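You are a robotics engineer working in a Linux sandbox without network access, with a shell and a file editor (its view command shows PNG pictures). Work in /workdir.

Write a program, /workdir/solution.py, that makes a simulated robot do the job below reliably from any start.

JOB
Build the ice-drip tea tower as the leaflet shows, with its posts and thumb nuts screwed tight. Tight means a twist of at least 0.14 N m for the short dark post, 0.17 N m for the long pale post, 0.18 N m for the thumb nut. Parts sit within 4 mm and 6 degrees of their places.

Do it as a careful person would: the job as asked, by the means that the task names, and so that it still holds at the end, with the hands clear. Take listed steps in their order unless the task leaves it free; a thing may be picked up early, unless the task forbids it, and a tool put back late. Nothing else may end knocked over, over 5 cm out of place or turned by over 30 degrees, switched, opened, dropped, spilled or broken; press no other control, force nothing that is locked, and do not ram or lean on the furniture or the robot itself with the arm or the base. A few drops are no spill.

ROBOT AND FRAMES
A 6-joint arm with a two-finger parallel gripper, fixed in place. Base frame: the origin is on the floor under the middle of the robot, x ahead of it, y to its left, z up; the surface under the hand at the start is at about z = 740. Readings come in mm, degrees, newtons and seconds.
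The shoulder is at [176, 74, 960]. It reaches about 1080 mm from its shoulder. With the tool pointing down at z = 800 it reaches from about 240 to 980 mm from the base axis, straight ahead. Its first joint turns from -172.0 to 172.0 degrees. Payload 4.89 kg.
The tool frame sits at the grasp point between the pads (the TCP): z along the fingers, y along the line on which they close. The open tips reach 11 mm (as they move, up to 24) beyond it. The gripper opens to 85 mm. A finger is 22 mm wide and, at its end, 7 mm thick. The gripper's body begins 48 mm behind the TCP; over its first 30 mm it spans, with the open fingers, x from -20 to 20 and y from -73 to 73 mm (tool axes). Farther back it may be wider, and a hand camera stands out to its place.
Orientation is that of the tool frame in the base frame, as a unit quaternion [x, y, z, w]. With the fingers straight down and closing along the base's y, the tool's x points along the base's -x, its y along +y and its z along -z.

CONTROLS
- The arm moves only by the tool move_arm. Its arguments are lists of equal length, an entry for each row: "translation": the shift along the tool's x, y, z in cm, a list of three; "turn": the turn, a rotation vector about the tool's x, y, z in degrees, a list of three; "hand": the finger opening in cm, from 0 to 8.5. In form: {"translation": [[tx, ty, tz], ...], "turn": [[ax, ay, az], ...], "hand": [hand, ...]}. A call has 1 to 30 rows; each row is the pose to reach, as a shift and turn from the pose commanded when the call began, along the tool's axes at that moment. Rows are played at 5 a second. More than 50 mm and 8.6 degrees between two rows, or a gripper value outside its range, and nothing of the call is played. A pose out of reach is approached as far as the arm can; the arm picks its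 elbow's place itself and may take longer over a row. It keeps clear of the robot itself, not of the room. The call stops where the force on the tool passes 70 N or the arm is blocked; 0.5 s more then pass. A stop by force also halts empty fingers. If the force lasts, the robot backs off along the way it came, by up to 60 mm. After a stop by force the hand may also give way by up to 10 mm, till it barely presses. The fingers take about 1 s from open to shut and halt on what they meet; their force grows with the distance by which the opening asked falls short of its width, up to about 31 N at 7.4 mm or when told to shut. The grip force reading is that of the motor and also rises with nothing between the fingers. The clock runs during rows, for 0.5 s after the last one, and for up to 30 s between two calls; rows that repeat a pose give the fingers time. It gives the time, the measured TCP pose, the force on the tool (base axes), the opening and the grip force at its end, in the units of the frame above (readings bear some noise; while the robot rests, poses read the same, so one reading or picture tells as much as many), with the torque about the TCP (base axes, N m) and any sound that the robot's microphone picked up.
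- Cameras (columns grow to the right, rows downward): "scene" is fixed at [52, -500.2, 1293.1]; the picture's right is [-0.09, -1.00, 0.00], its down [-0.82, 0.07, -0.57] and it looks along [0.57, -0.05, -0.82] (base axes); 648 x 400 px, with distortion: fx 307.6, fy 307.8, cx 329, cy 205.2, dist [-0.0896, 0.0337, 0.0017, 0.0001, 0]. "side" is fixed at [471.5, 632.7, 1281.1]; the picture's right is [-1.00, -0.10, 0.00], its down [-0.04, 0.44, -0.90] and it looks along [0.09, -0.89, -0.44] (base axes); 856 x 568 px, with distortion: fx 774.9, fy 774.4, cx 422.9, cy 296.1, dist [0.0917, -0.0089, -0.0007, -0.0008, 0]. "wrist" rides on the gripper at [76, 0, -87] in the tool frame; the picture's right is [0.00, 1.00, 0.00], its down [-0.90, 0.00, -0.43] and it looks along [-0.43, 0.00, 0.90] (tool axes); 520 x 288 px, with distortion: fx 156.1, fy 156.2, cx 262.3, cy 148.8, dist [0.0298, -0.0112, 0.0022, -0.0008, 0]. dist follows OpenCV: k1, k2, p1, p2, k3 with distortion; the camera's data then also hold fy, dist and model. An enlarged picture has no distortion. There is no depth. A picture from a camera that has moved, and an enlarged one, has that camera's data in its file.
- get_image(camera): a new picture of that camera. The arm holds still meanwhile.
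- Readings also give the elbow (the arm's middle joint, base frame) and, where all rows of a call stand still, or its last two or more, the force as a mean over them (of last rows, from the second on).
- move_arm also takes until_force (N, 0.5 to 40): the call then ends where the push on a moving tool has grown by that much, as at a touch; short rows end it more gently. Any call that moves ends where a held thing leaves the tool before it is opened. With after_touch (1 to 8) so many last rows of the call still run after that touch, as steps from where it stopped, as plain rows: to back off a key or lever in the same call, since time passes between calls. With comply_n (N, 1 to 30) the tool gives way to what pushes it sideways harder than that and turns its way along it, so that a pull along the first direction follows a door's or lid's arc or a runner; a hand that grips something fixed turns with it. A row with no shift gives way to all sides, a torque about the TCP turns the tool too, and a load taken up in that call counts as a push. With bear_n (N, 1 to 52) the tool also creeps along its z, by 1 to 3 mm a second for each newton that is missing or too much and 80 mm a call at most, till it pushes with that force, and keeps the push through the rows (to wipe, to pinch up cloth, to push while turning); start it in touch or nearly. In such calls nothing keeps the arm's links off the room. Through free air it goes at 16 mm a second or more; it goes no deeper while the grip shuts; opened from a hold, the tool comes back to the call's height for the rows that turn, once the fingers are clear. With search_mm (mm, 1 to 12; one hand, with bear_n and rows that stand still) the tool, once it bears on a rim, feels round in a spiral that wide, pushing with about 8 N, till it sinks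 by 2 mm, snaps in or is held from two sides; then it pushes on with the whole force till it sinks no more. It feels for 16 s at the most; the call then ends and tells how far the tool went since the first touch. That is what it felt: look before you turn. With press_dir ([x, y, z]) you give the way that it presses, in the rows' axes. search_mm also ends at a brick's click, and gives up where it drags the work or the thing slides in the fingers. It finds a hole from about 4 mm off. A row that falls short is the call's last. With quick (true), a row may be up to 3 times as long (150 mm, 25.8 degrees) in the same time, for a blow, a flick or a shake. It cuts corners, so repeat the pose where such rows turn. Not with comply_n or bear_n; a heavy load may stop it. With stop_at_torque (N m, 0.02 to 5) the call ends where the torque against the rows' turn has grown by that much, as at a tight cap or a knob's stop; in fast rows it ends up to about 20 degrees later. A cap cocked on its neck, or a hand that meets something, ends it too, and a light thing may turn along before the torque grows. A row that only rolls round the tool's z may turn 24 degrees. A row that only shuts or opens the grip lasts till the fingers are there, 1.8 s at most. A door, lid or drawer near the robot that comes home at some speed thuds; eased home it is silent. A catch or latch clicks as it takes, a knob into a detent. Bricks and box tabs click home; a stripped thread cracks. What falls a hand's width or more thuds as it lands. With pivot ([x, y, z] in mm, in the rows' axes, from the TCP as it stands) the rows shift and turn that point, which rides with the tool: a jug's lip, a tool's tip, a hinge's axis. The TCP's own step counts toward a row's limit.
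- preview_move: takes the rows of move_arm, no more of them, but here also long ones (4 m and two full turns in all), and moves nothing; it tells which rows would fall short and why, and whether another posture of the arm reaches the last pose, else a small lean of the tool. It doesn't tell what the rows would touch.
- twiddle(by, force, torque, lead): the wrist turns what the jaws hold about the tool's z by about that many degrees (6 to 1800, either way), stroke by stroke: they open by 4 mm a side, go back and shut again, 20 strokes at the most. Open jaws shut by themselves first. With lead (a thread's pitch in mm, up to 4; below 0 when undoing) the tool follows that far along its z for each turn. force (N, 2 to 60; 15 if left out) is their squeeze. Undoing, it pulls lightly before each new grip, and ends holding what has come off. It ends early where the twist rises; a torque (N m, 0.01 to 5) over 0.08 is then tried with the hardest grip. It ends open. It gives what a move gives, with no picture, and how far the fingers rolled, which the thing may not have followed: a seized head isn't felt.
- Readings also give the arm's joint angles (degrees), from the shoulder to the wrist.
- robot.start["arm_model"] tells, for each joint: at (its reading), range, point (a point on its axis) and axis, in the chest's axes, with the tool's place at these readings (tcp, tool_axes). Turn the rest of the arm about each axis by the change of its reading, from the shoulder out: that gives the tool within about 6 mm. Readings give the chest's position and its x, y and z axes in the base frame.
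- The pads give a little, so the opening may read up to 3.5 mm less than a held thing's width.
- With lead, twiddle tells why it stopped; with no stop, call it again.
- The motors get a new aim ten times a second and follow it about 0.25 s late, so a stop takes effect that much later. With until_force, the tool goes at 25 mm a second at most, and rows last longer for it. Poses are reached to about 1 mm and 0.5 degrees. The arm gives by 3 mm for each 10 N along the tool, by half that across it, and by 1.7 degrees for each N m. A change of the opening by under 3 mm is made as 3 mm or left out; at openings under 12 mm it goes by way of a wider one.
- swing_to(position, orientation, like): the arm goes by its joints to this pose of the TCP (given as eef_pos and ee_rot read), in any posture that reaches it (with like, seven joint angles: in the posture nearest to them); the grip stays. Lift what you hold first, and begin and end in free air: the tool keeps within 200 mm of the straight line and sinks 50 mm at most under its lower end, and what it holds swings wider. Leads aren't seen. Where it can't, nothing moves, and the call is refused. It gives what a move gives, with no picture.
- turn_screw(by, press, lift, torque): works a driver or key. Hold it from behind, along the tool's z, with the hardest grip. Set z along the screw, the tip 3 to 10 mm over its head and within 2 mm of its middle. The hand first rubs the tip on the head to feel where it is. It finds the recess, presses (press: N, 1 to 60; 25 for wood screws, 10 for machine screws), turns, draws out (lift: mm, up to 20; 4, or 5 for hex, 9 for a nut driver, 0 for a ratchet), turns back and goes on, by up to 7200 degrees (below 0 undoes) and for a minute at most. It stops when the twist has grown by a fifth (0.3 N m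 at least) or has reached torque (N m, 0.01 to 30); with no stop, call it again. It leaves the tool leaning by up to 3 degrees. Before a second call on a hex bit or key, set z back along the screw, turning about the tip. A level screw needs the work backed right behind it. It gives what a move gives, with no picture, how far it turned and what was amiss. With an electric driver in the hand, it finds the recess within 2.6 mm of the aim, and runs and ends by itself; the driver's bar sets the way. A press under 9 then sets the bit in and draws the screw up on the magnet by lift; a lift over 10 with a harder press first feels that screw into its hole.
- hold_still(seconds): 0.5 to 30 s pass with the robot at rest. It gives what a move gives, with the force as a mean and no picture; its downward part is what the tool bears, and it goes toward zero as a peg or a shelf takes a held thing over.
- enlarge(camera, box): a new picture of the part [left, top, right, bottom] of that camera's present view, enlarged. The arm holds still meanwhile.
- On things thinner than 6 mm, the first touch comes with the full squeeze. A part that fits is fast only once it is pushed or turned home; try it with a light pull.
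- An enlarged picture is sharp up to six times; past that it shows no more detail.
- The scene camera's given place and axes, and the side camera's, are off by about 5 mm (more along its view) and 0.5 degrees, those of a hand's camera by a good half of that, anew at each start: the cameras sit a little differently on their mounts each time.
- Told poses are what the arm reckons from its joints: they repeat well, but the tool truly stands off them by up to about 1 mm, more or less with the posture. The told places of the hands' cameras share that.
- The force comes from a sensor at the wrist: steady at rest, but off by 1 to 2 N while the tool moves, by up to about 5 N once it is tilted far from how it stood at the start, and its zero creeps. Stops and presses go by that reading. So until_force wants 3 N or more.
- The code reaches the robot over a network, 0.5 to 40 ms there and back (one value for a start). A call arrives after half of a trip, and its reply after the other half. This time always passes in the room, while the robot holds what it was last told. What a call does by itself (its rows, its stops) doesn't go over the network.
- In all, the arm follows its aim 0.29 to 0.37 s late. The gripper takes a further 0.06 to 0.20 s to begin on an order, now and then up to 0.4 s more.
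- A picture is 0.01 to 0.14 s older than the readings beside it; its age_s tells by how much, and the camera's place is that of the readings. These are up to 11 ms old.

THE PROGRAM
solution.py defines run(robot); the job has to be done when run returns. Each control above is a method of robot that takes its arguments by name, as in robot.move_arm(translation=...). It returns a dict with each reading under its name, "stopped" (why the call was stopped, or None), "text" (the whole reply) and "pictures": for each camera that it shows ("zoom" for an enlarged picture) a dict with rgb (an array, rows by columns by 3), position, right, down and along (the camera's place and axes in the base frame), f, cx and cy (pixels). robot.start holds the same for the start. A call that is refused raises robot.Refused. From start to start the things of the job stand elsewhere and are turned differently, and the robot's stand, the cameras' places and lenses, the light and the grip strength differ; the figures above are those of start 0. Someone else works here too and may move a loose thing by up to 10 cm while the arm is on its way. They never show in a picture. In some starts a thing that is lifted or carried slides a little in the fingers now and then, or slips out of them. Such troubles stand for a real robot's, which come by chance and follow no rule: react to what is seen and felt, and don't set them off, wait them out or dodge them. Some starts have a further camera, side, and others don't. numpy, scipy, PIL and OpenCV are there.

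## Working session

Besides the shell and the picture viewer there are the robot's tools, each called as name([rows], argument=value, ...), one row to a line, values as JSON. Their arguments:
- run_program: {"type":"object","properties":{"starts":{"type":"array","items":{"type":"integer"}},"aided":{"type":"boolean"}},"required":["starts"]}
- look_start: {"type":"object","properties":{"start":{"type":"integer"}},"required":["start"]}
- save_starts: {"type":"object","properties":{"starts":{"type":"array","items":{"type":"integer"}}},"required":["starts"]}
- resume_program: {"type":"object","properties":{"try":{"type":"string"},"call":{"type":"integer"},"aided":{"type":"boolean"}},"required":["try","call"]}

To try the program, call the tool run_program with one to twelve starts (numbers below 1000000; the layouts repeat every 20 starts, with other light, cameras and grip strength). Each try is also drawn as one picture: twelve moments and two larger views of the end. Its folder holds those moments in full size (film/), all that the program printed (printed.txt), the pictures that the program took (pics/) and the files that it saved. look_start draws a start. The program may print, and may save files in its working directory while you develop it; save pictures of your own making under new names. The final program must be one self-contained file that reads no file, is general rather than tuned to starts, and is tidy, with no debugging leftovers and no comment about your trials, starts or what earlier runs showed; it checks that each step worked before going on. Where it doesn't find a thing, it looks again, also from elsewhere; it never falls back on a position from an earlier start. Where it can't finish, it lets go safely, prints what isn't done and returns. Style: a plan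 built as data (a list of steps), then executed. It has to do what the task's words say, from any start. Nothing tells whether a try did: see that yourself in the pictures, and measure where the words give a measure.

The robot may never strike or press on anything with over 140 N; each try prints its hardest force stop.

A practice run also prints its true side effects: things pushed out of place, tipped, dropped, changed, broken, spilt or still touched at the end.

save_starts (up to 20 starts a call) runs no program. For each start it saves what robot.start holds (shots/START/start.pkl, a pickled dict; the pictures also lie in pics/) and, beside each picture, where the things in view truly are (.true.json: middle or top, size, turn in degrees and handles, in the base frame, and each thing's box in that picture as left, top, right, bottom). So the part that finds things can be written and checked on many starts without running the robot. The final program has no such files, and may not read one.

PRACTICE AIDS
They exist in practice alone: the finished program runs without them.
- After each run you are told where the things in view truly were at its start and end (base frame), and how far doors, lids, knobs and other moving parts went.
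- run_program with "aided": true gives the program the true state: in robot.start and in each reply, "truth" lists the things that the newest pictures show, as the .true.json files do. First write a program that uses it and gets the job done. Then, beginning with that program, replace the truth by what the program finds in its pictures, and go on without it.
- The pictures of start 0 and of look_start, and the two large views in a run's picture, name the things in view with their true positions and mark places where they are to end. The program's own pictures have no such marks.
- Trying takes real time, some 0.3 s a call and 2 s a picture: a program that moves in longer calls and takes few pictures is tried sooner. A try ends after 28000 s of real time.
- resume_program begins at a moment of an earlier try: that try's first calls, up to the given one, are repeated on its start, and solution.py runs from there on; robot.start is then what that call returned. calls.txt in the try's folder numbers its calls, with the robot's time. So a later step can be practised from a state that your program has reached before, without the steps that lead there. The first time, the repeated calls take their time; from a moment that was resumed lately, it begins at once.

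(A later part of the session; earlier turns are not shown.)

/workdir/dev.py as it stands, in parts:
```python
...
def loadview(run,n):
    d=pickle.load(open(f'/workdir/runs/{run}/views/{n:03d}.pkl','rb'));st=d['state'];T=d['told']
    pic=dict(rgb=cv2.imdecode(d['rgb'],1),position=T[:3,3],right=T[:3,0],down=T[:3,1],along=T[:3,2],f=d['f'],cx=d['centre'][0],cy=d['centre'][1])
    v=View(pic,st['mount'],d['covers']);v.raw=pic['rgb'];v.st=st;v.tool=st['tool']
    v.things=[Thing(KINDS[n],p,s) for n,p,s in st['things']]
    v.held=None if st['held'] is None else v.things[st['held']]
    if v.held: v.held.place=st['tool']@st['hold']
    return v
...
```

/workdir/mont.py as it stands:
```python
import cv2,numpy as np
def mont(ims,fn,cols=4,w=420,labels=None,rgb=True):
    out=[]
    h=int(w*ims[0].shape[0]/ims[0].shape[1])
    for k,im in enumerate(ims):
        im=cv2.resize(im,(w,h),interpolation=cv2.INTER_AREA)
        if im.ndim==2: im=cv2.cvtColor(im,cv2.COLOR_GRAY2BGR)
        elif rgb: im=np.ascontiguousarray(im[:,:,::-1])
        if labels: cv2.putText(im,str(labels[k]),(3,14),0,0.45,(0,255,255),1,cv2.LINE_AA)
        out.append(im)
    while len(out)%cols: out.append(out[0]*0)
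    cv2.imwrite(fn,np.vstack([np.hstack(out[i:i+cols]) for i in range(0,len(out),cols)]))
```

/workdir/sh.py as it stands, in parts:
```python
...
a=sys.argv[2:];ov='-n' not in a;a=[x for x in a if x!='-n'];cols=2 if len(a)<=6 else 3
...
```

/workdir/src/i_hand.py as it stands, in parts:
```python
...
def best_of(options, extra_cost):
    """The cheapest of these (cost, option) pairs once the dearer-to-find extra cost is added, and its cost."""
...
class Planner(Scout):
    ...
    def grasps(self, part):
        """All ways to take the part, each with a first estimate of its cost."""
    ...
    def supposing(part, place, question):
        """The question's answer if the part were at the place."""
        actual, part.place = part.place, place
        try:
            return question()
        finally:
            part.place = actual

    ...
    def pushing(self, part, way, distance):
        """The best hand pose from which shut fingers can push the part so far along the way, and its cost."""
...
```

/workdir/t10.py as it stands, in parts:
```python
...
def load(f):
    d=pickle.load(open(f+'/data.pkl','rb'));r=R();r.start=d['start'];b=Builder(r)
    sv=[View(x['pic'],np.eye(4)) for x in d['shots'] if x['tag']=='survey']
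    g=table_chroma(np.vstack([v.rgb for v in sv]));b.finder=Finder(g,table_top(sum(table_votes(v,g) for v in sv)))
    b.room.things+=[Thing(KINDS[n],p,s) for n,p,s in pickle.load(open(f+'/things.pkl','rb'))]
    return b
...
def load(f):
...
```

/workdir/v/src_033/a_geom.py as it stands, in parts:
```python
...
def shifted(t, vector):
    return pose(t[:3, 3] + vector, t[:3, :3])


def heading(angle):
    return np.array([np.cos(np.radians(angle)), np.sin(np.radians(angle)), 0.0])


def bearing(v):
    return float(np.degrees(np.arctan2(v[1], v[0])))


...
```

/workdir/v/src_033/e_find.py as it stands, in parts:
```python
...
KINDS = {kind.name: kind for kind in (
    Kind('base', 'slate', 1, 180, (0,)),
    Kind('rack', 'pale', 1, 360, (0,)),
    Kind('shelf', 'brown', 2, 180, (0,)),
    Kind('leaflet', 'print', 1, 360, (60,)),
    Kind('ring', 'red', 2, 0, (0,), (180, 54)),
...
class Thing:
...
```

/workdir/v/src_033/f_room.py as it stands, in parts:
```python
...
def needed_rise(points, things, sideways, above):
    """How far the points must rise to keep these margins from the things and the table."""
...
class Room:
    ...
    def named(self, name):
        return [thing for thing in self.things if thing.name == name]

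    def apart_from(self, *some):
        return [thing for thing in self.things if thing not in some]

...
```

run_program(starts=[120,122,123,124,125,126,130,137], aided=true)

```text
start 120: the program ran to its end; ended at 2147 s after 951 calls; force stops 0; side effects: none; picture: runs/033_start120/film.png
truly, at the start (base frame, mm): tower base middle [480.0, -374.0, 757.0], turned 63.0 degrees; glass beaker middle [231.0, -487.0, 773.0], turned -45.0 degrees; tower shelf middle [694.0, -218.0, 757.0], turned -148.0 degrees; seat ring middle [484.0, -181.0, 749.0], turned -31.0 degrees; tower shelf middle [742.0, -295.0, 757.0], turned -148.0 degrees; seat ring middle [166.0, -682.0, 749.0], turned -154.0 degrees; leaf funnel middle [259.0, -655.0, 776.0], turned -16.0 degrees; leaf basket middle [647.0, -560.0, 758.0], turned -21.0 degrees; drip plate middle [124.0, -512.0, 748.0], turned 129.0 degrees; ice funnel middle [593.0, -725.0, 786.0], turned -69.0 degrees; funnel lid middle [317.0, -547.0, 748.0], turned -14.0 degrees; valve needle middle [323.0, -710.0, 796.0], turned -135.0 degrees; short dark post middle [852.0, -34.0, 752.0], turned -13.0 degrees; long pale post middle [564.0, -101.0, 797.0], turned -108.0 degrees; thumb nut middle [605.0, -177.0, 748.0], turned 138.0 degrees; short dark post middle [701.0, 18.0, 752.0], turned -177.0 degrees
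truly, at the end (base frame, mm): tower base middle [479.0, -373.0, 757.0], turned 63.0 degrees; glass beaker middle [479.0, -373.0, 791.0], turned -32.0 degrees; tower shelf middle [480.0, -374.0, 847.0], turned 63.0 degrees; seat ring middle [480.0, -373.0, 956.0], turned -49.0 degrees; tower shelf middle [479.0, -373.0, 951.0], turned 62.0 degrees; seat ring middle [480.0, -374.0, 852.0], turned -115.0 degrees; leaf funnel middle [479.0, -373.0, 871.0], turned 91.0 degrees; leaf basket middle [479.0, -373.0, 897.0], turned -29.0 degrees; drip plate middle [480.0, -373.0, 916.0], turned 156.0 degrees; ice funnel middle [480.0, -373.0, 985.0], turned -57.0 degrees; funnel lid middle [479.0, -372.0, 1032.0], turned 14.0 degrees; valve needle middle [478.0, -372.0, 1008.0], turned 70.0 degrees; short dark post middle [513.0, -307.0, 813.0], turned -72.0 degrees; long pale post middle [445.0, -440.0, 909.0], turned -164.0 degrees; thumb nut middle [513.0, -307.0, 964.0], turned 112.0 degrees; short dark post middle [445.0, -440.0, 813.0], turned 153.0 degrees
lower shelf: the arm was stopped (the held thing left the tool)
leaf funnel: the arm was stopped (the held thing left the tool)
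upper shelf: the fingers did not close on the shelf as they should
upper shelf: the fingers did not close on the shelf as they should
upper shelf: the arm was stopped (the held thing left the tool)
needle: the arm was stopped (the held thing left the tool)
The tower is built, its posts and nuts screwed tight.
built 17 t 2146.7

start 122: the program ran to its end; ended at 2448 s after 998 calls; force stops 0; side effects: none; picture: runs/033_start122/film.png
truly, at the start (base frame, mm): tower base middle [425.0, -420.0, 757.0], turned 142.0 degrees; glass beaker middle [512.0, -686.0, 773.0], turned -17.0 degrees; tower shelf middle [667.0, -230.0, 757.0], turned -128.0 degrees; seat ring middle [529.0, -307.0, 749.0], turned 15.0 degrees; tower shelf middle [738.0, -285.0, 757.0], turned -128.0 degrees; seat ring middle [326.0, -564.0, 749.0], turned -77.0 degrees; leaf funnel middle [261.0, -462.0, 776.0], turned -161.0 degrees; leaf basket middle [243.0, -813.0, 758.0], turned 39.0 degrees; drip plate middle [204.0, -550.0, 748.0], turned 40.0 degrees; ice funnel middle [354.0, -825.0, 786.0], turned 106.0 degrees; funnel lid middle [131.0, -737.0, 748.0], turned 105.0 degrees; valve needle middle [298.0, -723.0, 796.0], turned -135.0 degrees; short dark post middle [598.0, -542.0, 752.0], turned 147.0 degrees; long pale post middle [449.0, -168.0, 797.0], turned -130.0 degrees; thumb nut middle [127.0, -516.0, 748.0], turned -1.0 degrees; short dark post middle [728.0, -460.0, 752.0], turned -160.0 degrees
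truly, at the end (base frame, mm): tower base middle [425.0, -420.0, 757.0], turned 142.0 degrees; glass beaker middle [425.0, -419.0, 791.0], turned -14.0 degrees; tower shelf middle [425.0, -420.0, 951.0], turned 141.0 degrees; seat ring middle [426.0, -420.0, 956.0], turned -160.0 degrees; tower shelf middle [425.0, -420.0, 847.0], turned 142.0 degrees; seat ring middle [425.0, -420.0, 852.0], turned -80.0 degrees; leaf funnel middle [426.0, -420.0, 871.0], turned -148.0 degrees; leaf basket middle [426.0, -421.0, 897.0], turned 33.0 degrees; drip plate middle [425.0, -421.0, 916.0], turned -152.0 degrees; ice funnel middle [426.0, -420.0, 985.0], turned 123.0 degrees; funnel lid middle [426.0, -420.0, 1032.0], turned 135.0 degrees; valve needle middle [427.0, -421.0, 1008.0], turned -80.0 degrees; short dark post middle [485.0, -466.0, 813.0], turned -143.0 degrees; long pale post middle [485.0, -466.0, 909.0], turned -162.0 degrees; thumb nut middle [366.0, -374.0, 964.0], turned 6.0 degrees; short dark post middle [366.0, -374.0, 813.0], turned 83.0 degrees
lower ring: the arm was stopped (the held thing left the tool)
drip plate: the arm was stopped (the held thing left the tool)
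upper ring: the arm was stopped (the held thing left the tool)
needle: the arm was stopped (the held thing left the tool)
needle: the needle cannot be taken upright
The tower is built, its posts and nuts screwed tight.
built 17 t 2447.8

start 123: the program ran to its end; ended at 1340 s after 593 calls; force stops 0; side effects: none; picture: runs/033_start123/film.png
truly, at the start (base frame, mm): tower base middle [560.0, -373.0, 757.0], turned -48.0 degrees; glass beaker middle [230.0, -256.0, 773.0], turned -12.0 degrees; tower shelf middle [708.0, -52.0, 757.0], turned -152.0 degrees; seat ring middle [139.0, -540.0, 749.0], turned -96.0 degrees; tower shelf middle [751.0, -131.0, 757.0], turned -152.0 degrees; seat ring middle [173.0, -345.0, 749.0], turned -67.0 degrees; leaf funnel middle [450.0, -562.0, 776.0], turned 80.0 degrees; leaf basket middle [397.0, -106.0, 758.0], turned -84.0 degrees; drip plate middle [297.0, -454.0, 748.0], turned -84.0 degrees; ice funnel middle [409.0, -389.0, 786.0], turned -42.0 degrees; funnel lid middle [193.0, -620.0, 748.0], turned 150.0 degrees; valve needle middle [287.0, -604.0, 796.0], turned -135.0 degrees; short dark post middle [644.0, -277.0, 752.0], turned -37.0 degrees; long pale post middle [559.0, -10.0, 797.0], turned -145.0 degrees; thumb nut middle [350.0, -280.0, 748.0], turned 30.0 degrees; short dark post middle [417.0, -220.0, 752.0], turned 12.0 degrees
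truly, at the end (base frame, mm): tower base middle [560.0, -374.0, 757.0], turned -48.0 degrees; glass beaker middle [560.0, -374.0, 791.0], turned -19.0 degrees; tower shelf middle [708.0, -52.0, 757.0], turned -152.0 degrees; seat ring middle [560.0, -374.0, 852.0], turned -101.0 degrees; tower shelf middle [560.0, -374.0, 847.0], turned 132.0 degrees; seat ring middle [173.0, -345.0, 749.0], turned -67.0 degrees; leaf funnel middle [560.0, -374.0, 871.0], turned 102.0 degrees; leaf basket middle [628.0, -326.0, 762.0], turned 24.0 degrees; drip plate middle [297.0, -454.0, 748.0], turned -84.0 degrees; ice funnel middle [409.0, -389.0, 786.0], turned -42.0 degrees; funnel lid middle [193.0, -620.0, 748.0], turned 150.0 degrees; valve needle middle [287.0, -604.0, 796.0], turned -135.0 degrees; short dark post middle [509.0, -318.0, 813.0], turned 102.0 degrees; long pale post middle [610.0, -429.0, 909.0], turned 149.0 degrees; thumb nut middle [350.0, -280.0, 748.0], turned 30.0 degrees; short dark post middle [610.0, -429.0, 813.0], turned 42.0 degrees
second dark post: the arm was stopped (the held thing left the tool)
basket: the arm was stopped (the held thing left the tool)
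basket: the hand finds no way to take the basket
basket: the hand finds no way to take the basket
basket: the hand finds no way to take the basket
basket: the hand finds no way to take the basket
Not done: basket, drip plate, upper shelf, first nut, second nut, upper ring, ice funnel, lid, needle
built 8 t 1340.0

start 124: the program ran to its end; ended at 684 s after 355 calls; force stops 0; side effects: none; picture: runs/033_start124/film.png
truly, at the start (base frame, mm): tower base middle [432.0, -395.0, 757.0], turned -32.0 degrees; glass beaker middle [571.0, -527.0, 773.0], turned -124.0 degrees; tower shelf middle [580.0, -244.0, 757.0], turned -134.0 degrees; seat ring middle [129.0, -575.0, 749.0], turned 32.0 degrees; tower shelf middle [645.0, -306.0, 757.0], turned -134.0 degrees; seat ring middle [212.0, -425.0, 749.0], turned -129.0 degrees; leaf funnel middle [166.0, -482.0, 776.0], turned 123.0 degrees; leaf basket middle [281.0, -471.0, 758.0], turned 154.0 degrees; drip plate middle [130.0, -411.0, 748.0], turned -154.0 degrees; ice funnel middle [429.0, -695.0, 786.0], turned -19.0 degrees; funnel lid middle [53.0, -706.0, 748.0], turned 95.0 degrees; valve needle middle [167.0, -763.0, 796.0], turned -129.0 degrees; short dark post middle [300.0, -250.0, 752.0], turned -131.0 degrees; long pale post middle [506.0, -122.0, 797.0], turned -155.0 degrees; thumb nut middle [258.0, -344.0, 748.0], turned -62.0 degrees; short dark post middle [464.0, -192.0, 752.0], turned 18.0 degrees
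truly, at the end (base frame, mm): tower base middle [432.0, -395.0, 757.0], turned -32.0 degrees; glass beaker middle [571.0, -527.0, 773.0], turned -124.0 degrees; tower shelf middle [581.0, -244.0, 757.0], turned -133.0 degrees; seat ring middle [129.0, -575.0, 749.0], turned 32.0 degrees; tower shelf middle [645.0, -306.0, 757.0], turned -134.0 degrees; seat ring middle [212.0, -425.0, 749.0], turned -129.0 degrees; leaf funnel middle [166.0, -482.0, 776.0], turned 123.0 degrees; leaf basket middle [281.0, -471.0, 758.0], turned 154.0 degrees; drip plate middle [130.0, -411.0, 748.0], turned -154.0 degrees; ice funnel middle [429.0, -695.0, 786.0], turned -19.0 degrees; funnel lid middle [53.0, -706.0, 748.0], turned 95.0 degrees; valve needle middle [167.0, -763.0, 796.0], turned -129.0 degrees; short dark post middle [368.0, -355.0, 813.0], turned 88.0 degrees; long pale post middle [506.0, -122.0, 797.0], turned -155.0 degrees; thumb nut middle [258.0, -344.0, 748.0], turned -62.0 degrees; short dark post middle [523.0, -239.0, 752.0], turned -42.0 degrees
first dark post: the arm was stopped (the held thing left the tool)
second dark post: the hand finds no way to take the dark post
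second dark post: the hand finds no way to take the dark post
second dark post: the hand finds no way to take the dark post
second dark post: the hand finds no way to take the dark post
second dark post: the hand finds no way to take the dark post
Not done: second dark post, beaker, lower shelf, first pale post, second pale post, lower ring, leaf funnel, basket, drip plate, upper shelf, first nut, second nut, upper ring, ice funnel, lid, needle
built 1 t 683.7

start 125: the program ran to its end; ended at 2167 s after 971 calls; force stops 0; side effects: none; picture: runs/033_start125/film.png
truly, at the start (base frame, mm): tower base middle [537.0, -362.0, 757.0], turned -134.0 degrees; glass beaker middle [598.0, -161.0, 773.0], turned 162.0 degrees; tower shelf middle [812.0, -146.0, 757.0], turned -162.0 degrees; seat ring middle [687.0, -399.0, 749.0], turned 88.0 degrees; tower shelf middle [840.0, -232.0, 757.0], turned -162.0 degrees; seat ring middle [228.0, -416.0, 749.0], turned 56.0 degrees; leaf funnel middle [664.0, -551.0, 776.0], turned -5.0 degrees; leaf basket middle [374.0, -430.0, 758.0], turned -113.0 degrees; drip plate middle [186.0, -484.0, 748.0], turned -146.0 degrees; ice funnel middle [284.0, -532.0, 786.0], turned 77.0 degrees; funnel lid middle [321.0, -352.0, 748.0], turned -175.0 degrees; valve needle middle [364.0, -718.0, 796.0], turned -126.0 degrees; short dark post middle [554.0, -91.0, 752.0], turned 15.0 degrees; long pale post middle [697.0, -100.0, 797.0], turned -103.0 degrees; thumb nut middle [745.0, -65.0, 748.0], turned 102.0 degrees; short dark post middle [683.0, -23.0, 752.0], turned -139.0 degrees
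truly, at the end (base frame, mm): tower base middle [537.0, -362.0, 757.0], turned -135.0 degrees; glass beaker middle [537.0, -362.0, 791.0], turned 103.0 degrees; tower shelf middle [537.0, -362.0, 951.0], turned 44.0 degrees; seat ring middle [538.0, -362.0, 852.0], turned 31.0 degrees; tower shelf middle [538.0, -361.0, 847.0], turned 45.0 degrees; seat ring middle [537.0, -363.0, 956.0], turned 57.0 degrees; leaf funnel middle [539.0, -361.0, 871.0], turned -25.0 degrees; leaf basket middle [539.0, -362.0, 897.0], turned -165.0 degrees; drip plate middle [539.0, -361.0, 916.0], turned -161.0 degrees; ice funnel middle [538.0, -362.0, 985.0], turned 114.0 degrees; funnel lid middle [538.0, -363.0, 1032.0], turned -151.0 degrees; valve needle middle [537.0, -363.0, 1008.0], turned 132.0 degrees; short dark post middle [484.0, -415.0, 813.0], turned -90.0 degrees; long pale post middle [484.0, -415.0, 909.0], turned -163.0 degrees; thumb nut middle [590.0, -309.0, 964.0], turned 56.0 degrees; short dark post middle [590.0, -309.0, 813.0], turned 105.0 degrees
leaf funnel: the arm was stopped (the held thing left the tool)
second nut: the arm was stopped (the held thing left the tool)
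upper ring: the arm was stopped (the held thing left the tool)
needle: the arm was stopped (the held thing left the tool)
The tower is built, its posts and nuts screwed tight.
built 17 t 2167.3

start 126: the program ran to its end; ended at 1226 s after 618 calls; force stops 0; side effects: none; picture: runs/033_start126/film.png
truly, at the start (base frame, mm): tower base middle [596.0, -472.0, 757.0], turned -58.0 degrees; glass beaker middle [169.0, -798.0, 773.0], turned 21.0 degrees; tower shelf middle [712.0, -302.0, 757.0], turned -137.0 degrees; seat ring middle [438.0, -554.0, 749.0], turned 167.0 degrees; tower shelf middle [774.0, -368.0, 757.0], turned -137.0 degrees; seat ring middle [517.0, -595.0, 749.0], turned -131.0 degrees; leaf funnel middle [315.0, -606.0, 776.0], turned 112.0 degrees; leaf basket middle [93.0, -633.0, 758.0], turned -172.0 degrees; drip plate middle [228.0, -577.0, 748.0], turned -103.0 degrees; ice funnel middle [419.0, -899.0, 786.0], turned -82.0 degrees; funnel lid middle [582.0, -750.0, 748.0], turned 53.0 degrees; valve needle middle [308.0, -790.0, 796.0], turned -138.0 degrees; short dark post middle [495.0, -260.0, 752.0], turned -42.0 degrees; long pale post middle [550.0, -218.0, 797.0], turned -138.0 degrees; thumb nut middle [592.0, -160.0, 748.0], turned -34.0 degrees; short dark post middle [374.0, -374.0, 752.0], turned 60.0 degrees
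truly, at the end (base frame, mm): tower base middle [596.0, -471.0, 757.0], turned -59.0 degrees; glass beaker middle [596.0, -471.0, 791.0], turned 60.0 degrees; tower shelf middle [596.0, -471.0, 847.0], turned 121.0 degrees; seat ring middle [438.0, -554.0, 749.0], turned 167.0 degrees; tower shelf middle [703.0, -432.0, 763.0], turned 165.0 degrees; seat ring middle [596.0, -471.0, 852.0], turned -78.0 degrees; leaf funnel middle [597.0, -471.0, 871.0], turned 135.0 degrees; leaf basket middle [595.0, -472.0, 897.0], turned -130.0 degrees; drip plate middle [595.0, -472.0, 916.0], turned -73.0 degrees; ice funnel middle [419.0, -899.0, 786.0], turned -82.0 degrees; funnel lid middle [582.0, -750.0, 748.0], turned 53.0 degrees; valve needle middle [308.0, -790.0, 796.0], turned -138.0 degrees; short dark post middle [557.0, -407.0, 813.0], turned 91.0 degrees; long pale post middle [635.0, -536.0, 909.0], turned -162.0 degrees; thumb nut middle [592.0, -160.0, 748.0], turned -34.0 degrees; short dark post middle [635.0, -536.0, 813.0], turned -89.0 degrees
second dark post: the arm was stopped (the held thing left the tool)
lower shelf: the arm was stopped (the held thing left the tool)
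upper shelf: no shelf is to be seen
upper shelf: no shelf is to be seen
upper shelf: no shelf is to be seen
upper shelf: no shelf is to be seen
upper shelf: no shelf is to be seen
Not done: upper shelf, first nut, second nut, upper ring, ice funnel, lid, needle
built 10 t 1225.6

start 130: the program ran to its end; ended at 1930 s after 870 calls; force stops 0; side effects: none; picture: runs/033_start130/film.png
truly, at the start (base frame, mm): tower base middle [565.0, -383.0, 757.0], turned -133.0 degrees; glass beaker middle [735.0, -417.0, 773.0], turned 19.0 degrees; tower shelf middle [728.0, -167.0, 757.0], turned -147.0 degrees; seat ring middle [584.0, -586.0, 749.0], turned 31.0 degrees; tower shelf middle [778.0, -242.0, 757.0], turned -147.0 degrees; seat ring middle [223.0, -487.0, 749.0], turned -46.0 degrees; leaf funnel middle [324.0, -333.0, 776.0], turned 20.0 degrees; leaf basket middle [172.0, -661.0, 758.0], turned -56.0 degrees; drip plate middle [148.0, -522.0, 748.0], turned 109.0 degrees; ice funnel middle [647.0, -525.0, 786.0], turned 141.0 degrees; funnel lid middle [370.0, -870.0, 748.0], turned 98.0 degrees; valve needle middle [314.0, -606.0, 796.0], turned -114.0 degrees; short dark post middle [801.0, -366.0, 752.0], turned 115.0 degrees; long pale post middle [558.0, -103.0, 797.0], turned -124.0 degrees; thumb nut middle [513.0, -128.0, 748.0], turned -150.0 degrees; short dark post middle [445.0, -264.0, 752.0], turned 146.0 degrees
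truly, at the end (base frame, mm): tower base middle [564.0, -382.0, 757.0], turned -133.0 degrees; glass beaker middle [564.0, -382.0, 791.0], turned -14.0 degrees; tower shelf middle [564.0, -382.0, 951.0], turned 47.0 degrees; seat ring middle [564.0, -381.0, 852.0], turned 5.0 degrees; tower shelf middle [564.0, -381.0, 847.0], turned 46.0 degrees; seat ring middle [564.0, -381.0, 956.0], turned 1.0 degrees; leaf funnel middle [564.0, -382.0, 871.0], turned -5.0 degrees; leaf basket middle [564.0, -382.0, 897.0], turned -50.0 degrees; drip plate middle [564.0, -383.0, 916.0], turned 115.0 degrees; ice funnel middle [564.0, -381.0, 985.0], turned 154.0 degrees; funnel lid middle [564.0, -382.0, 1032.0], turned 141.0 degrees; valve needle middle [563.0, -381.0, 1008.0], turned -87.0 degrees; short dark post middle [616.0, -327.0, 813.0], turned 106.0 degrees; long pale post middle [513.0, -436.0, 909.0], turned -161.0 degrees; thumb nut middle [513.0, -436.0, 964.0], turned 178.0 degrees; short dark post middle [513.0, -436.0, 813.0], turned -43.0 degrees
first pale post: the arm was stopped (the held thing left the tool)
upper shelf: the arm was stopped (stopped in row 3: the held thing left the tool; the commanded pose is now the measured one)
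second nut: the arm was stopped (the held thing left the tool)
upper ring: the arm was stopped (the held thing left the tool)
needle: the arm was stopped (the held thing left the tool)
The tower is built, its posts and nuts screwed tight.
built 17 t 1929.8

start 137: the program ran to its end; ended at 2053 s after 880 calls; force stops 0; side effects: none; picture: runs/033_start137/film.png
truly, at the start (base frame, mm): tower base middle [609.0, -383.0, 757.0], turned -132.0 degrees; glass beaker middle [696.0, -531.0, 773.0], turned -179.0 degrees; tower shelf middle [767.0, -218.0, 757.0], turned -124.0 degrees; seat ring middle [367.0, -378.0, 749.0], turned 95.0 degrees; tower shelf middle [842.0, -268.0, 757.0], turned -124.0 degrees; seat ring middle [231.0, -493.0, 749.0], turned -167.0 degrees; leaf funnel middle [567.0, -687.0, 764.0], turned -133.0 degrees; leaf basket middle [644.0, -621.0, 758.0], turned 117.0 degrees; drip plate middle [308.0, -613.0, 748.0], turned -5.0 degrees; ice funnel middle [348.0, -473.0, 786.0], turned 127.0 degrees; funnel lid middle [458.0, -806.0, 748.0], turned -70.0 degrees; valve needle middle [393.0, -710.0, 796.0], turned -135.0 degrees; short dark post middle [632.0, -118.0, 752.0], turned -164.0 degrees; long pale post middle [571.0, -163.0, 797.0], turned -138.0 degrees; thumb nut middle [534.0, -241.0, 748.0], turned 167.0 degrees; short dark post middle [972.0, -122.0, 752.0], turned 131.0 degrees
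truly, at the end (base frame, mm): tower base middle [608.0, -382.0, 757.0], turned -132.0 degrees; glass beaker middle [609.0, -381.0, 791.0], turned 152.0 degrees; tower shelf middle [609.0, -382.0, 951.0], turned -132.0 degrees; seat ring middle [609.0, -382.0, 956.0], turned 119.0 degrees; tower shelf middle [608.0, -381.0, 847.0], turned 47.0 degrees; seat ring middle [608.0, -382.0, 852.0], turned 134.0 degrees; leaf funnel middle [609.0, -382.0, 871.0], turned -46.0 degrees; leaf basket middle [609.0, -382.0, 897.0], turned 91.0 degrees; drip plate middle [609.0, -382.0, 916.0], turned -10.0 degrees; ice funnel middle [610.0, -382.0, 985.0], turned 158.0 degrees; funnel lid middle [610.0, -382.0, 1032.0], turned -27.0 degrees; valve needle middle [609.0, -381.0, 1008.0], turned -98.0 degrees; short dark post middle [558.0, -438.0, 813.0], turned 93.0 degrees; long pale post middle [558.0, -438.0, 909.0], turned 79.0 degrees; thumb nut middle [558.0, -438.0, 964.0], turned 136.0 degrees; short dark post middle [659.0, -327.0, 813.0], turned 48.0 degrees
beaker: the arm was stopped (the held thing left the tool)
second pale post: the arm was stopped (the held thing left the tool)
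lower ring: the arm was stopped (the held thing left the tool)
lid: the arm was stopped (the held thing left the tool)
The tower is built, its posts and nuts screwed tight.
built 17 t 2053.1
```

```bash
cd /workdir; grep -h -A4 "> tighten" runs/033_*/log.txt | grep "stop_at" | sed -E "s/.*stop_at_torque': ([0-9.]{4}).*\} (stopped in row [0-9]+)?.*op ([0-9.]+).*/\1 \2 op\3/" | sort | uniq -c | sort -k2,2 -k1,1nr | awk '{printf "%s; ", $0}' | sed 's/  */ /g; s/stopped in row/r/g'; echo; grep -h "< tighten" runs/033_*/log.txt | awk '{print $NF}' | sort | uniq -c; grep -l crack runs/033_*/log.txt; grep -h stop_at runs/033_*/log.txt | sed -E "s/.*stop_at_torque': ([0-9.]{4}).*\} (stopped)?.*/\1 \2/" | sort | uniq -c;  ./lg.sh 033_start123 033_start124 | cut -c1-170 | uniq | head -70
```

```text
 3 0.28 r 14 op28.8; 2 0.28 r 15 op28.8; 1 0.28 op28.4; 1 0.28 r 12 op28.8; 1 0.28 r 13 op28.8; 1 0.28 r 14 op28.9; 1 0.28 r 15 op28.9; 1 0.28 r 17 op28.8; 1 0.28 r 22 op24.7; 1 0.28 r 4 op27.6; 1 0.28 r 4 op28.1; 1 0.28 r 9 op28.1; 2 0.34 r 4 op28.1; 2 0.34 r 4 op28.8; 2 0.34 r 5 op24.8; 1 0.34 op26.9; 1 0.34 op27.2; 1 0.34 op28.0; 1 0.34 r 11 op25.0; 1 0.34 r 4 op27.7; 1 0.34 r 6 op24.8; 1 0.34 r 8 op24.7; 1 0.34 r 8 op28.9; 3 0.36 r 4 op28.4; 2 0.36 r 5 op28.5; 1 0.36 op28.3; 1 0.36 r 11 op28.3; 1 0.36 r 3 op28.4; 1 0.36 r 5 op28.8; 1 0.36 r 6 op28.4; 
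     39 True
      2 0.28 
     15 0.28 stopped
      4 0.34 
     14 0.34 stopped
      1 0.36 
     10 0.36 stopped
== 033_start123
second dark : 221 c93 !! INJECT row 7 of 20
second dark : 226 c96 !! INJECT at [662.7 -65.9 932. ] None
second dark : 226 c96 !! TROUBLE the arm was stopped (the held thing left the tool)
second dark : 226 c96 > recover second dark post
second dark : 279 c137 > find_again <dark post [663.3 -76.1 806. ] tilt45 s0.90> ()
second dark : 293 c143 locate dark post (view53,view54) (<dark post [ 624.4 -224.6 752.5] tilt90 s0.72>) TRUE d[ 0.6 -0.4 -0.5] tilt90
second dark : 308 c150 locate closer (view55,view56,view57) (<dark post [ 624.4 -224.9 752.5] tilt90 s0.79>) TRUE d[ 0.6 -0.1 -0.5] tilt90
first pale p: 546 c254 . move 6 hand 16.0 SEARCH stopped in row 6: sank [-1.9, 0.8, -6.3] [ 509.7 -317.7 941.5] F [-0.7 0. 0.2] op 24.8 21.1
lower ring: 794 c308 confirm view103 False <ring [ 140. -540. 749.] tilt0 s0.95> moved [0. 0. 0.] 0.0
lower ring: 794 c308 < take False
lower ring: 794 c308 > find_again <ring [ 140. -540. 749.] tilt0 s0.95>
lower ring: 801 c313 locate ring (view104,view105) (<ring [ 238.9 -544.1 749. ] tilt0 s0.91>) TRUE d[-0.9 0.1 0. ] tilt0
lower ring: 816 c320 locate closer (view106,view107,view108) (<ring [ 238.8 -543.7 749. ] tilt0 s0.89>) TRUE d[-0.8 -0.3 0. ] tilt0
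basket: 896 c372 !! INJECT row 5 of 14
basket: 900 c375 !! INJECT at [ 489.4 -234.3 1011.5] None
basket: 900 c375 !! TROUBLE the arm was stopped (the held thing left the tool)
basket: 900 c375 > recover basket
basket: 952 c416 > find_again <basket [ 489.7 -234.5 758.1] tilt0 s0.84> ()
basket: 963 c421 locate basket (view144,view145) (<basket [ 628.1 -326.1 762.5] tilt78 s0.54>) TRUE d[-0.1 0.1 -0.5] tilt79
basket: 990 c428 locate closer (view146,view147,view148) (<basket [ 627.9 -326.4 762.2] tilt78 s0.64>) TRUE d[ 0.1 0.4 -0.2] tilt79
basket: 990 c428 !! INJECT push <basket [ 627.9 -326.4 762.2] tilt78 s0.64>
basket: 990 c428 < best_push None cpu8.8
basket: 990 c428 !! TROUBLE the hand finds no way to take the basket
basket: 990 c428 > recover basket
basket: 1063 c470 > find_again <basket [ 627.9 -326.4 762.2] tilt78 s0.64> ()
basket: 1074 c475 locate basket (view167,view168) (<basket [ 627.9 -326.4 762.2] tilt78 s0.41>) TRUE d[ 0.1 0.4 -0.2] tilt79
basket: 1105 c482 locate closer (view169,view170,view171) (<basket [ 627.7 -326.2 762.2] tilt78 s0.63>) TRUE d[ 0.3 0.2 -0.2] tilt79
basket: 1105 c482 < best_push None cpu8.5
basket: 1105 c482 !! TROUBLE the hand finds no way to take the basket
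basket: 1105 c482 > recover basket
basket: 1171 c524 > find_again <basket [ 627.7 -326.2 762.2] tilt78 s0.63> ()
basket: 1182 c529 locate basket (view190,view191) (<basket [ 627.9 -326.3 762.2] tilt78 s0.39>) TRUE d[ 0.1 0.3 -0.2] tilt79
basket: 1211 c536 locate closer (view192,view193,view194) (<basket [ 627.8 -326.3 762.2] tilt78 s0.65>) TRUE d[ 0.2 0.3 -0.2] tilt79
basket: 1211 c536 < best_push None cpu9.1
basket: 1211 c536 !! TROUBLE the hand finds no way to take the basket
basket: 1211 c536 > recover basket
basket: 1280 c578 > find_again <basket [ 627.8 -326.3 762.2] tilt78 s0.65> ()
basket: 1290 c583 locate basket (view213,view214) (<basket [ 627.8 -326.5 762.2] tilt78 s0.40>) TRUE d[ 0.2 0.5 -0.2] tilt79
basket: 1321 c590 locate closer (view215,view216,view217) (<basket [ 627.8 -326.6 762.2] tilt78 s0.60>) TRUE d[ 0.2 0.6 -0.2] tilt79
basket: 1321 c590 < best_push None cpu7.6
basket: 1321 c590 !! TROUBLE the hand finds no way to take the basket
== 033_start124
first dark p: 79 c48 !! INJECT row 7 of 20
first dark p: 84 c51 !! INJECT at [ 545.9 -177.1 909.1] None
first dark p: 84 c51 !! TROUBLE the arm was stopped (the held thing left the tool)
first dark p: 84 c51 > recover first dark post
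first dark p: 131 c89 > find_again <dark post [ 538.9 -173.2 755.9] tilt93 s0.83> ()
first dark p: 142 c94 locate dark post (view40,view41) (<dark post [ 522.8 -239.1 752.5] tilt90 s0.79>) TRUE d[ 0.2 0.1 -0.5] tilt90
first dark p: 157 c101 locate closer (view42,view43,view44) (<dark post [ 523.1 -239.4 752.5] tilt90 s0.71>) TRUE d[-0.1 0.4 -0.5] tilt90
second dark : 317 c148 !! INJECT push <dark post [ 523.1 -239.4 752.5] tilt90 s0.71>
second dark : 317 c148 < best_push None cpu8.8
second dark : 317 c148 !! TROUBLE the hand finds no way to take the dark post
second dark : 317 c148 > recover second dark post
second dark : 375 c187 > find_again <dark post [ 523.1 -239.4 752.5] tilt90 s0.71> ()
second dark : 386 c192 locate dark post (view74,view75) (<dark post [ 523. -238.9 752.5] tilt90 s0.82>) TRUE d[ 0. -0.1 -0.5] tilt90
second dark : 401 c199 locate closer (view76,view77,view78) (<dark post [ 523.3 -239.1 752.5] tilt90 s0.73>) TRUE d[-0.3 0.1 -0.5] tilt90
second dark : 401 c199 < best_push None cpu9.1
second dark : 401 c199 !! TROUBLE the hand finds no way to take the dark post
second dark : 401 c199 > recover second dark post
second dark : 463 c238 > find_again <dark post [ 523.3 -239.1 752.5] tilt90 s0.73> ()
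second dark : 474 c243 locate dark post (view96,view97) (<dark post [ 523.2 -239.1 752.5] tilt90 s0.82>) TRUE d[-0.2 0.1 -0.5] tilt90
second dark : 489 c250 locate closer (view98,view99,view100) (<dark post [ 522.9 -239.2 752.5] tilt90 s0.74>) TRUE d[ 0.1 0.2 -0.5] tilt90
second dark : 489 c250 < best_push None cpu8.7
second dark : 489 c250 !! TROUBLE the hand finds no way to take the dark post
second dark : 489 c250 > recover second dark post
second dark : 552 c289 > find_again <dark post [ 522.9 -239.2 752.5] tilt90 s0.74> ()
second dark : 563 c294 locate dark post (view118,view119) (<dark post [ 522.5 -239. 752.5] tilt90 s0.82>) TRUE d[ 0.5 -0. -0.5] tilt90
second dark : 578 c301 locate closer (view120,view121,view122) (<dark post [ 523.2 -239.4 752.5] tilt90 s0.71>) TRUE d[-0.2 0.4 -0.5] tilt90
second dark : 578 c301 < best_push None cpu9.2
```

```bash
cd /workdir && cat sh.py | head -30; python3 - <<'E'
from dev import *
ims=[]
for run,ns in (('033_start123',(144,146,147)),('033_start124',(41,42,43))):
    for n in ns: ims.append(cv2.resize(loadview(run,n).rgb.astype(np.uint8),(520,288)))
f=[cv2.imread(p)[:,:,::-1] for p in sorted(glob.glob('runs/033_start126/film/*'))[-3:]]
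print(sorted(glob.glob('runs/033_start126/film/*')))
ims+=[cv2.resize(x,(520,288)) for x in f]
cv2.imwrite('v/a.png',np.vstack([np.hstack(ims[i:i+3]) for i in (0,3,6)])[:,:,::-1])
E
./lg.sh 033_start126 | cut -c1-190 | sed -n '6,40p'
```

```text
from dev import *
a=sys.argv[2:];ov='-n' not in a;a=[x for x in a if x!='-n'];cols=2 if len(a)<=6 else 3
show(sys.argv[1],[int(x) for x in a],cols=cols,w=1600//cols,overlay=ov)
['runs/033_start126/film/00_0s.png', 'runs/033_start126/film/01_25s.png', 'runs/033_start126/film/02_70s.png', 'runs/033_start126/film/03_98s.png', 'runs/033_start126/film/04_201s.png', 'runs/033_start126/film/05_252s.png', 'runs/033_start126/film/06_312s.png', 'runs/033_start126/film/07_461s.png', 'runs/033_start126/film/08_576s.png', 'runs/033_start126/film/09_831s.png', 'runs/033_start126/film/10_1025s.png', 'runs/033_start126/film/11_1226s.png']
second dark : 229 c93 > recover second dark post
second dark : 269 c127 > find_again <dark post [ 383.3 -416.7 770.2] tilt70 s0.60> ()
second dark : 280 c132 locate dark post (view48,view49) (<dark post [ 289. -377.6 752.5] tilt90 s0.83>) TRUE d[-0. 0.6 -0.5] tilt90
second dark : 295 c139 locate closer (view50,view51,view52) (<dark post [ 289.4 -377.6 752.5] tilt90 s0.86>) TRUE d[-0.4 0.6 -0.5] tilt90
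lower shelf: 494 c216 !! INJECT row 8 of 16
lower shelf: 499 c219 !! INJECT at [ 654. -448.6 899.2] None
lower shelf: 499 c219 !! TROUBLE the arm was stopped (the held thing left the tool)
lower shelf: 499 c219 > recover lower shelf
lower shelf: 540 c253 > find_again <shelf [ 653.4 -448.2 769.1] tilt0 s0.90> ()
lower shelf: 550 c258 locate shelf (view91,view92) ()
lower shelf: 583 c285 locate shelf () ()
upper shelf: 1038 c479 locate shelf () ()
upper shelf: 1038 c479 !! TROUBLE no shelf is to be seen
upper shelf: 1038 c479 > recover upper shelf
upper shelf: 1083 c513 locate shelf () ()
upper shelf: 1083 c513 !! TROUBLE no shelf is to be seen
upper shelf: 1083 c513 > recover upper shelf
upper shelf: 1128 c547 locate shelf () ()
upper shelf: 1128 c547 !! TROUBLE no shelf is to be seen
upper shelf: 1128 c547 > recover upper shelf
upper shelf: 1173 c581 locate shelf () ()
upper shelf: 1173 c581 !! TROUBLE no shelf is to be seen
upper shelf: 1173 c581 > recover upper shelf
upper shelf: 1219 c615 locate shelf () ()
upper shelf: 1219 c615 !! TROUBLE no shelf is to be seen
```

View /workdir/v/a.png

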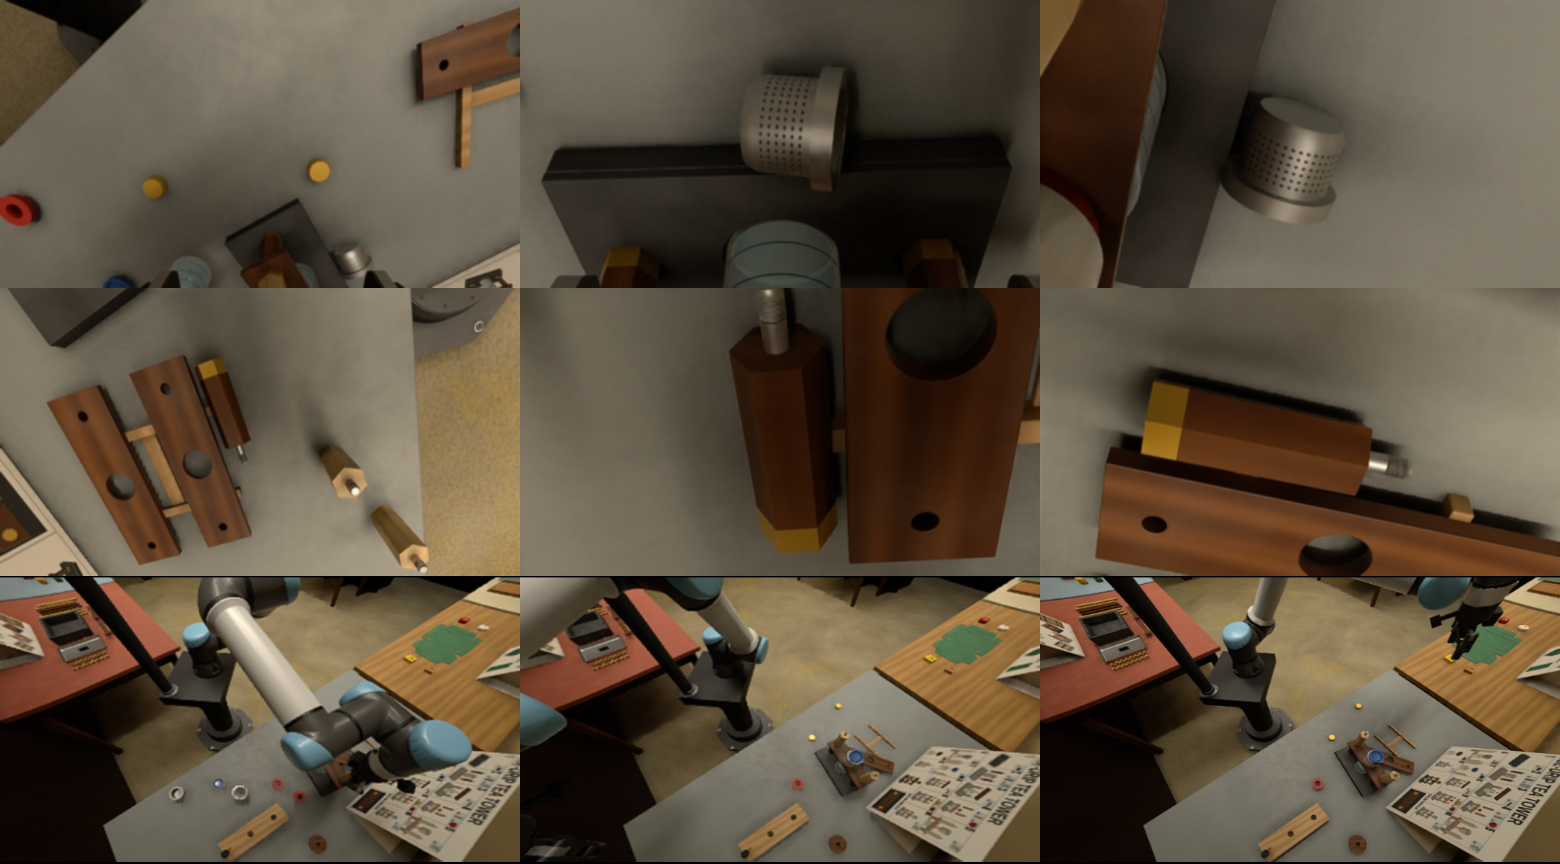

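```bash
cd /workdir && sed -n '/^def loadview/,/^def /p' dev.py; cat > t56.py <<'E'
from t10 import *
def at(run,n,name,place=None):
    b=load('runs/'+run);v=loadview(run,n);st=v.st
    b.room.things[:]=[Thing(KINDS[n],p,s) for n,p,s in st['things']];b.built={k:b.room.things[i] for k,i in st['built'].items()}
    return b,[p for p in b.room.named(name) if p not in b.built.values() and (p.fallen or name=='shelf')][0]
if __name__=='__main__':
  for run,n,name in (('033_start123',150,'basket'),('033_start124',60,'dark post')):
    b,part=at(run,n,name);others=b.room.apart_from(part);print(run,part.middle,part.tilt)
    for angle, distance in itertools.product(range(0, 360, 15), (40, 80)):
        way = heading(bearing(part.place[:3, 2]) + angle)
        path = np.vstack([part.corners + Z + way * far for far in range(10, distance + 11, 10)])
        r=needed_rise(path, others, 0, 0)
        if r<=0 or angle%180==0:
            g=b.supposing(part, shifted(part.place, way * distance),lambda: best_of(b.grasps(part), b.grasp_cost)[1])
            print(f'{angle}/{distance} r{r:.0f} g{g:.0f} p{b.pushing(part,way,distance)[1]:.0f}',end='; ')
    print()
E
python3 t56.py; sed -n '/^def shelf/,/^def /p;/^SHAPES/,/^}/p' src/c_shapes.py; grep -n "corners" src/c_shapes.py
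```

```text
def loadview(run,n):
    d=pickle.load(open(f'/workdir/runs/{run}/views/{n:03d}.pkl','rb'));st=d['state'];T=d['told']
    pic=dict(rgb=cv2.imdecode(d['rgb'],1),position=T[:3,3],right=T[:3,0],down=T[:3,1],along=T[:3,2],f=d['f'],cx=d['centre'][0],cy=d['centre'][1])
    v=View(pic,st['mount'],d['covers']);v.raw=pic['rgb'];v.st=st;v.tool=st['tool']
    v.things=[Thing(KINDS[n],p,s) for n,p,s in st['things']]
    v.held=None if st['held'] is None else v.things[st['held']]
    if v.held: v.held.place=st['tool']@st['hold']
    return v
def show(run,ns,fn='v/a.png',cols=2,w=800,overlay=True,gain=1.5):
033_start123 [ 627.91 -326.37  762.2 ] 78.43661316973906
0/40 r-1 ginf pinf; 0/80 r-1 ginf pinf; 15/40 r-1 ginf pinf; 15/80 r-1 g43 pinf; 30/40 r-1 g98 pinf; 30/80 r-1 g12 pinf; 45/40 r-1 g24 pinf; 45/80 r-1 g12 pinf; 60/40 r-1 g24 pinf; 60/80 r-1 g35 pinf; 75/40 r-1 g12 pinf; 75/80 r-1 g35 pinf; 90/40 r-1 g12 pinf; 90/80 r-1 g12 pinf; 105/40 r-1 g12 pinf; 105/80 r-1 g12 pinf; 120/40 r-1 g24 pinf; 120/80 r-1 g25 pinf; 135/40 r-1 g24 pinf; 135/80 r-1 g24 pinf; 150/40 r-1 g110 pinf; 150/80 r-1 g12 pinf; 165/40 r-1 ginf pinf; 165/80 r-1 g43 pinf; 180/40 r-1 ginf pinf; 180/80 r-1 ginf pinf; 
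SHAPES = {
    'base': Shape(5.0).board(204, 116, 0, BASE_TOP).hole(29.5, BASE_TOP)
    .cylinder(3.9, BASE_TOP, 33, (), STUD, False).hole(3.1, 34, x=STUD)
    .cylinder(3.9, BASE_TOP, 33, (), -STUD, False).hole(3.1, 34, x=-STUD),
    'shelf': Shape(4.0).board(192, 54, 0, 10).hole(15.2, 10).hole(4.8, 10, x=STUD).hole(4.8, 10, x=-STUD),
    'rack': Shape(5.0).board(230, 68, 0, 32).hole(9, 32, x=-15).hole(9, 32, x=75),
    'pedestal': Shape(20.0).board(280, 340, 0, 100),
    'leaflet': leaflet_shape(),
    'dark post': post_shape(78),
    'pale post': post_shape(94),
    'beaker': glass_shape(0, 66, 25.8, (18, 36, 54)),
    'ice funnel': glass_shape(26, 92, 25.3, (45, 63, 81)).cylinder(7.5, 0, 26, (), skin=False),
    'leaf funnel': Shape().cylinder(24, 26, 72).hole(21.3, 72).cylinder(7.5, 0, 26, (), skin=False),
    'ring': Shape().cylinder(21, 9, 18).cylinder(14.5, 0, 9, (), skin=False).hole(10.5, 18).face(16, 18)
    .face(18, 9, -1).hole(8.3, 0, -1).hole(12.5, 0, -1),
    'basket': Shape().cylinder(24.5, 28, 36).cylinder(20, 4, 28, ()).cylinder(17.6, 0, 1, (-1,), skin=False)
    .hole(18.9, 36).face(21.7, 36).face(11, 0, -1),
    'plate': Shape().cylinder(22, 7, 16).cylinder(17.5, 0, 7, (), skin=False).hole(18, 16).face(20, 16).face(16, 16)
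    .face(12, 0, -1).hole(16, 0, -1),
    'lid': Shape().cylinder(28, 7, 17).cylinder(24.3, 0, 7, (), skin=False).hole(7, 17).face(20, 17)
    .face(15, 0, -1).hole(22.5, 0, -1),
    'nut': nut_shape(),
    'needle': needle_shape(),
}
7:def polygon(radius, corners, phase=0.0):
8:    return np.array([radius * heading(phase + 360.0 * i / corners)[:2] for i in range(corners)])
15:def prism_planes(corners, bottom, top):
17:    sides = np.roll(corners, -1, 0) - corners
19:    walls = np.c_[normals, np.zeros(len(corners)), -(normals * corners).sum(1)]
44:        self.corners = np.zeros((0, 3))
71:    def add_solid(self, corners, bottom, top):
72:        self.solids.append(prism_planes(corners, bottom, top))
73:        self.corners = np.vstack([self.corners] + [np.c_[corners, np.full(len(corners), z)] for z in (bottom, top)])
75:        self.radius = max(self.radius, np.linalg.norm(corners, axis=1).max())
93:    def prism(self, corners, bottom, top, skin=True):
94:        self.add_solid(corners, bottom, top)
95:        normals = self.solids[-1][:len(corners), :3]
96:        points = np.c_[corners, np.zeros(len(corners))]
118:        self.corners = np.vstack([self.corners, apply(place, other.corners)])
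119:        self.height, self.radius = self.corners[:, 2].max(), max(self.radius, other.radius)
161:    corners = polygon(14.43, 6, 30)
162:    shape = Shape().prism(corners, 0, length).cylinder(3.9, length, length + 19, (), skin=False)
163:    points = np.c_[corners, np.full(6, FOOT)]Traceback (most recent call last):
  File "/workdir/t56.py", line 8, in <module>
    b,part=at(run,n,name);others=b.room.apart_from(part);print(run,part.middle,part.tilt)
           ~~^^^^^^^^^^^^
  File "/workdir/t56.py", line 5, in at
    return b,[p for p in b.room.named(name) if p not in b.built.values() and (p.fallen or name=='shelf')][0]
             ~~~~~~~~~~~~~~~~~~~~~~~~~~~~~~~~~~~~~~~~~~~~~~~~~~~~~~~~~~~~~~~~~~~~~~~~~~~~~~~~~~~~~~~~~~~~^^^
IndexError: list index out of range
```

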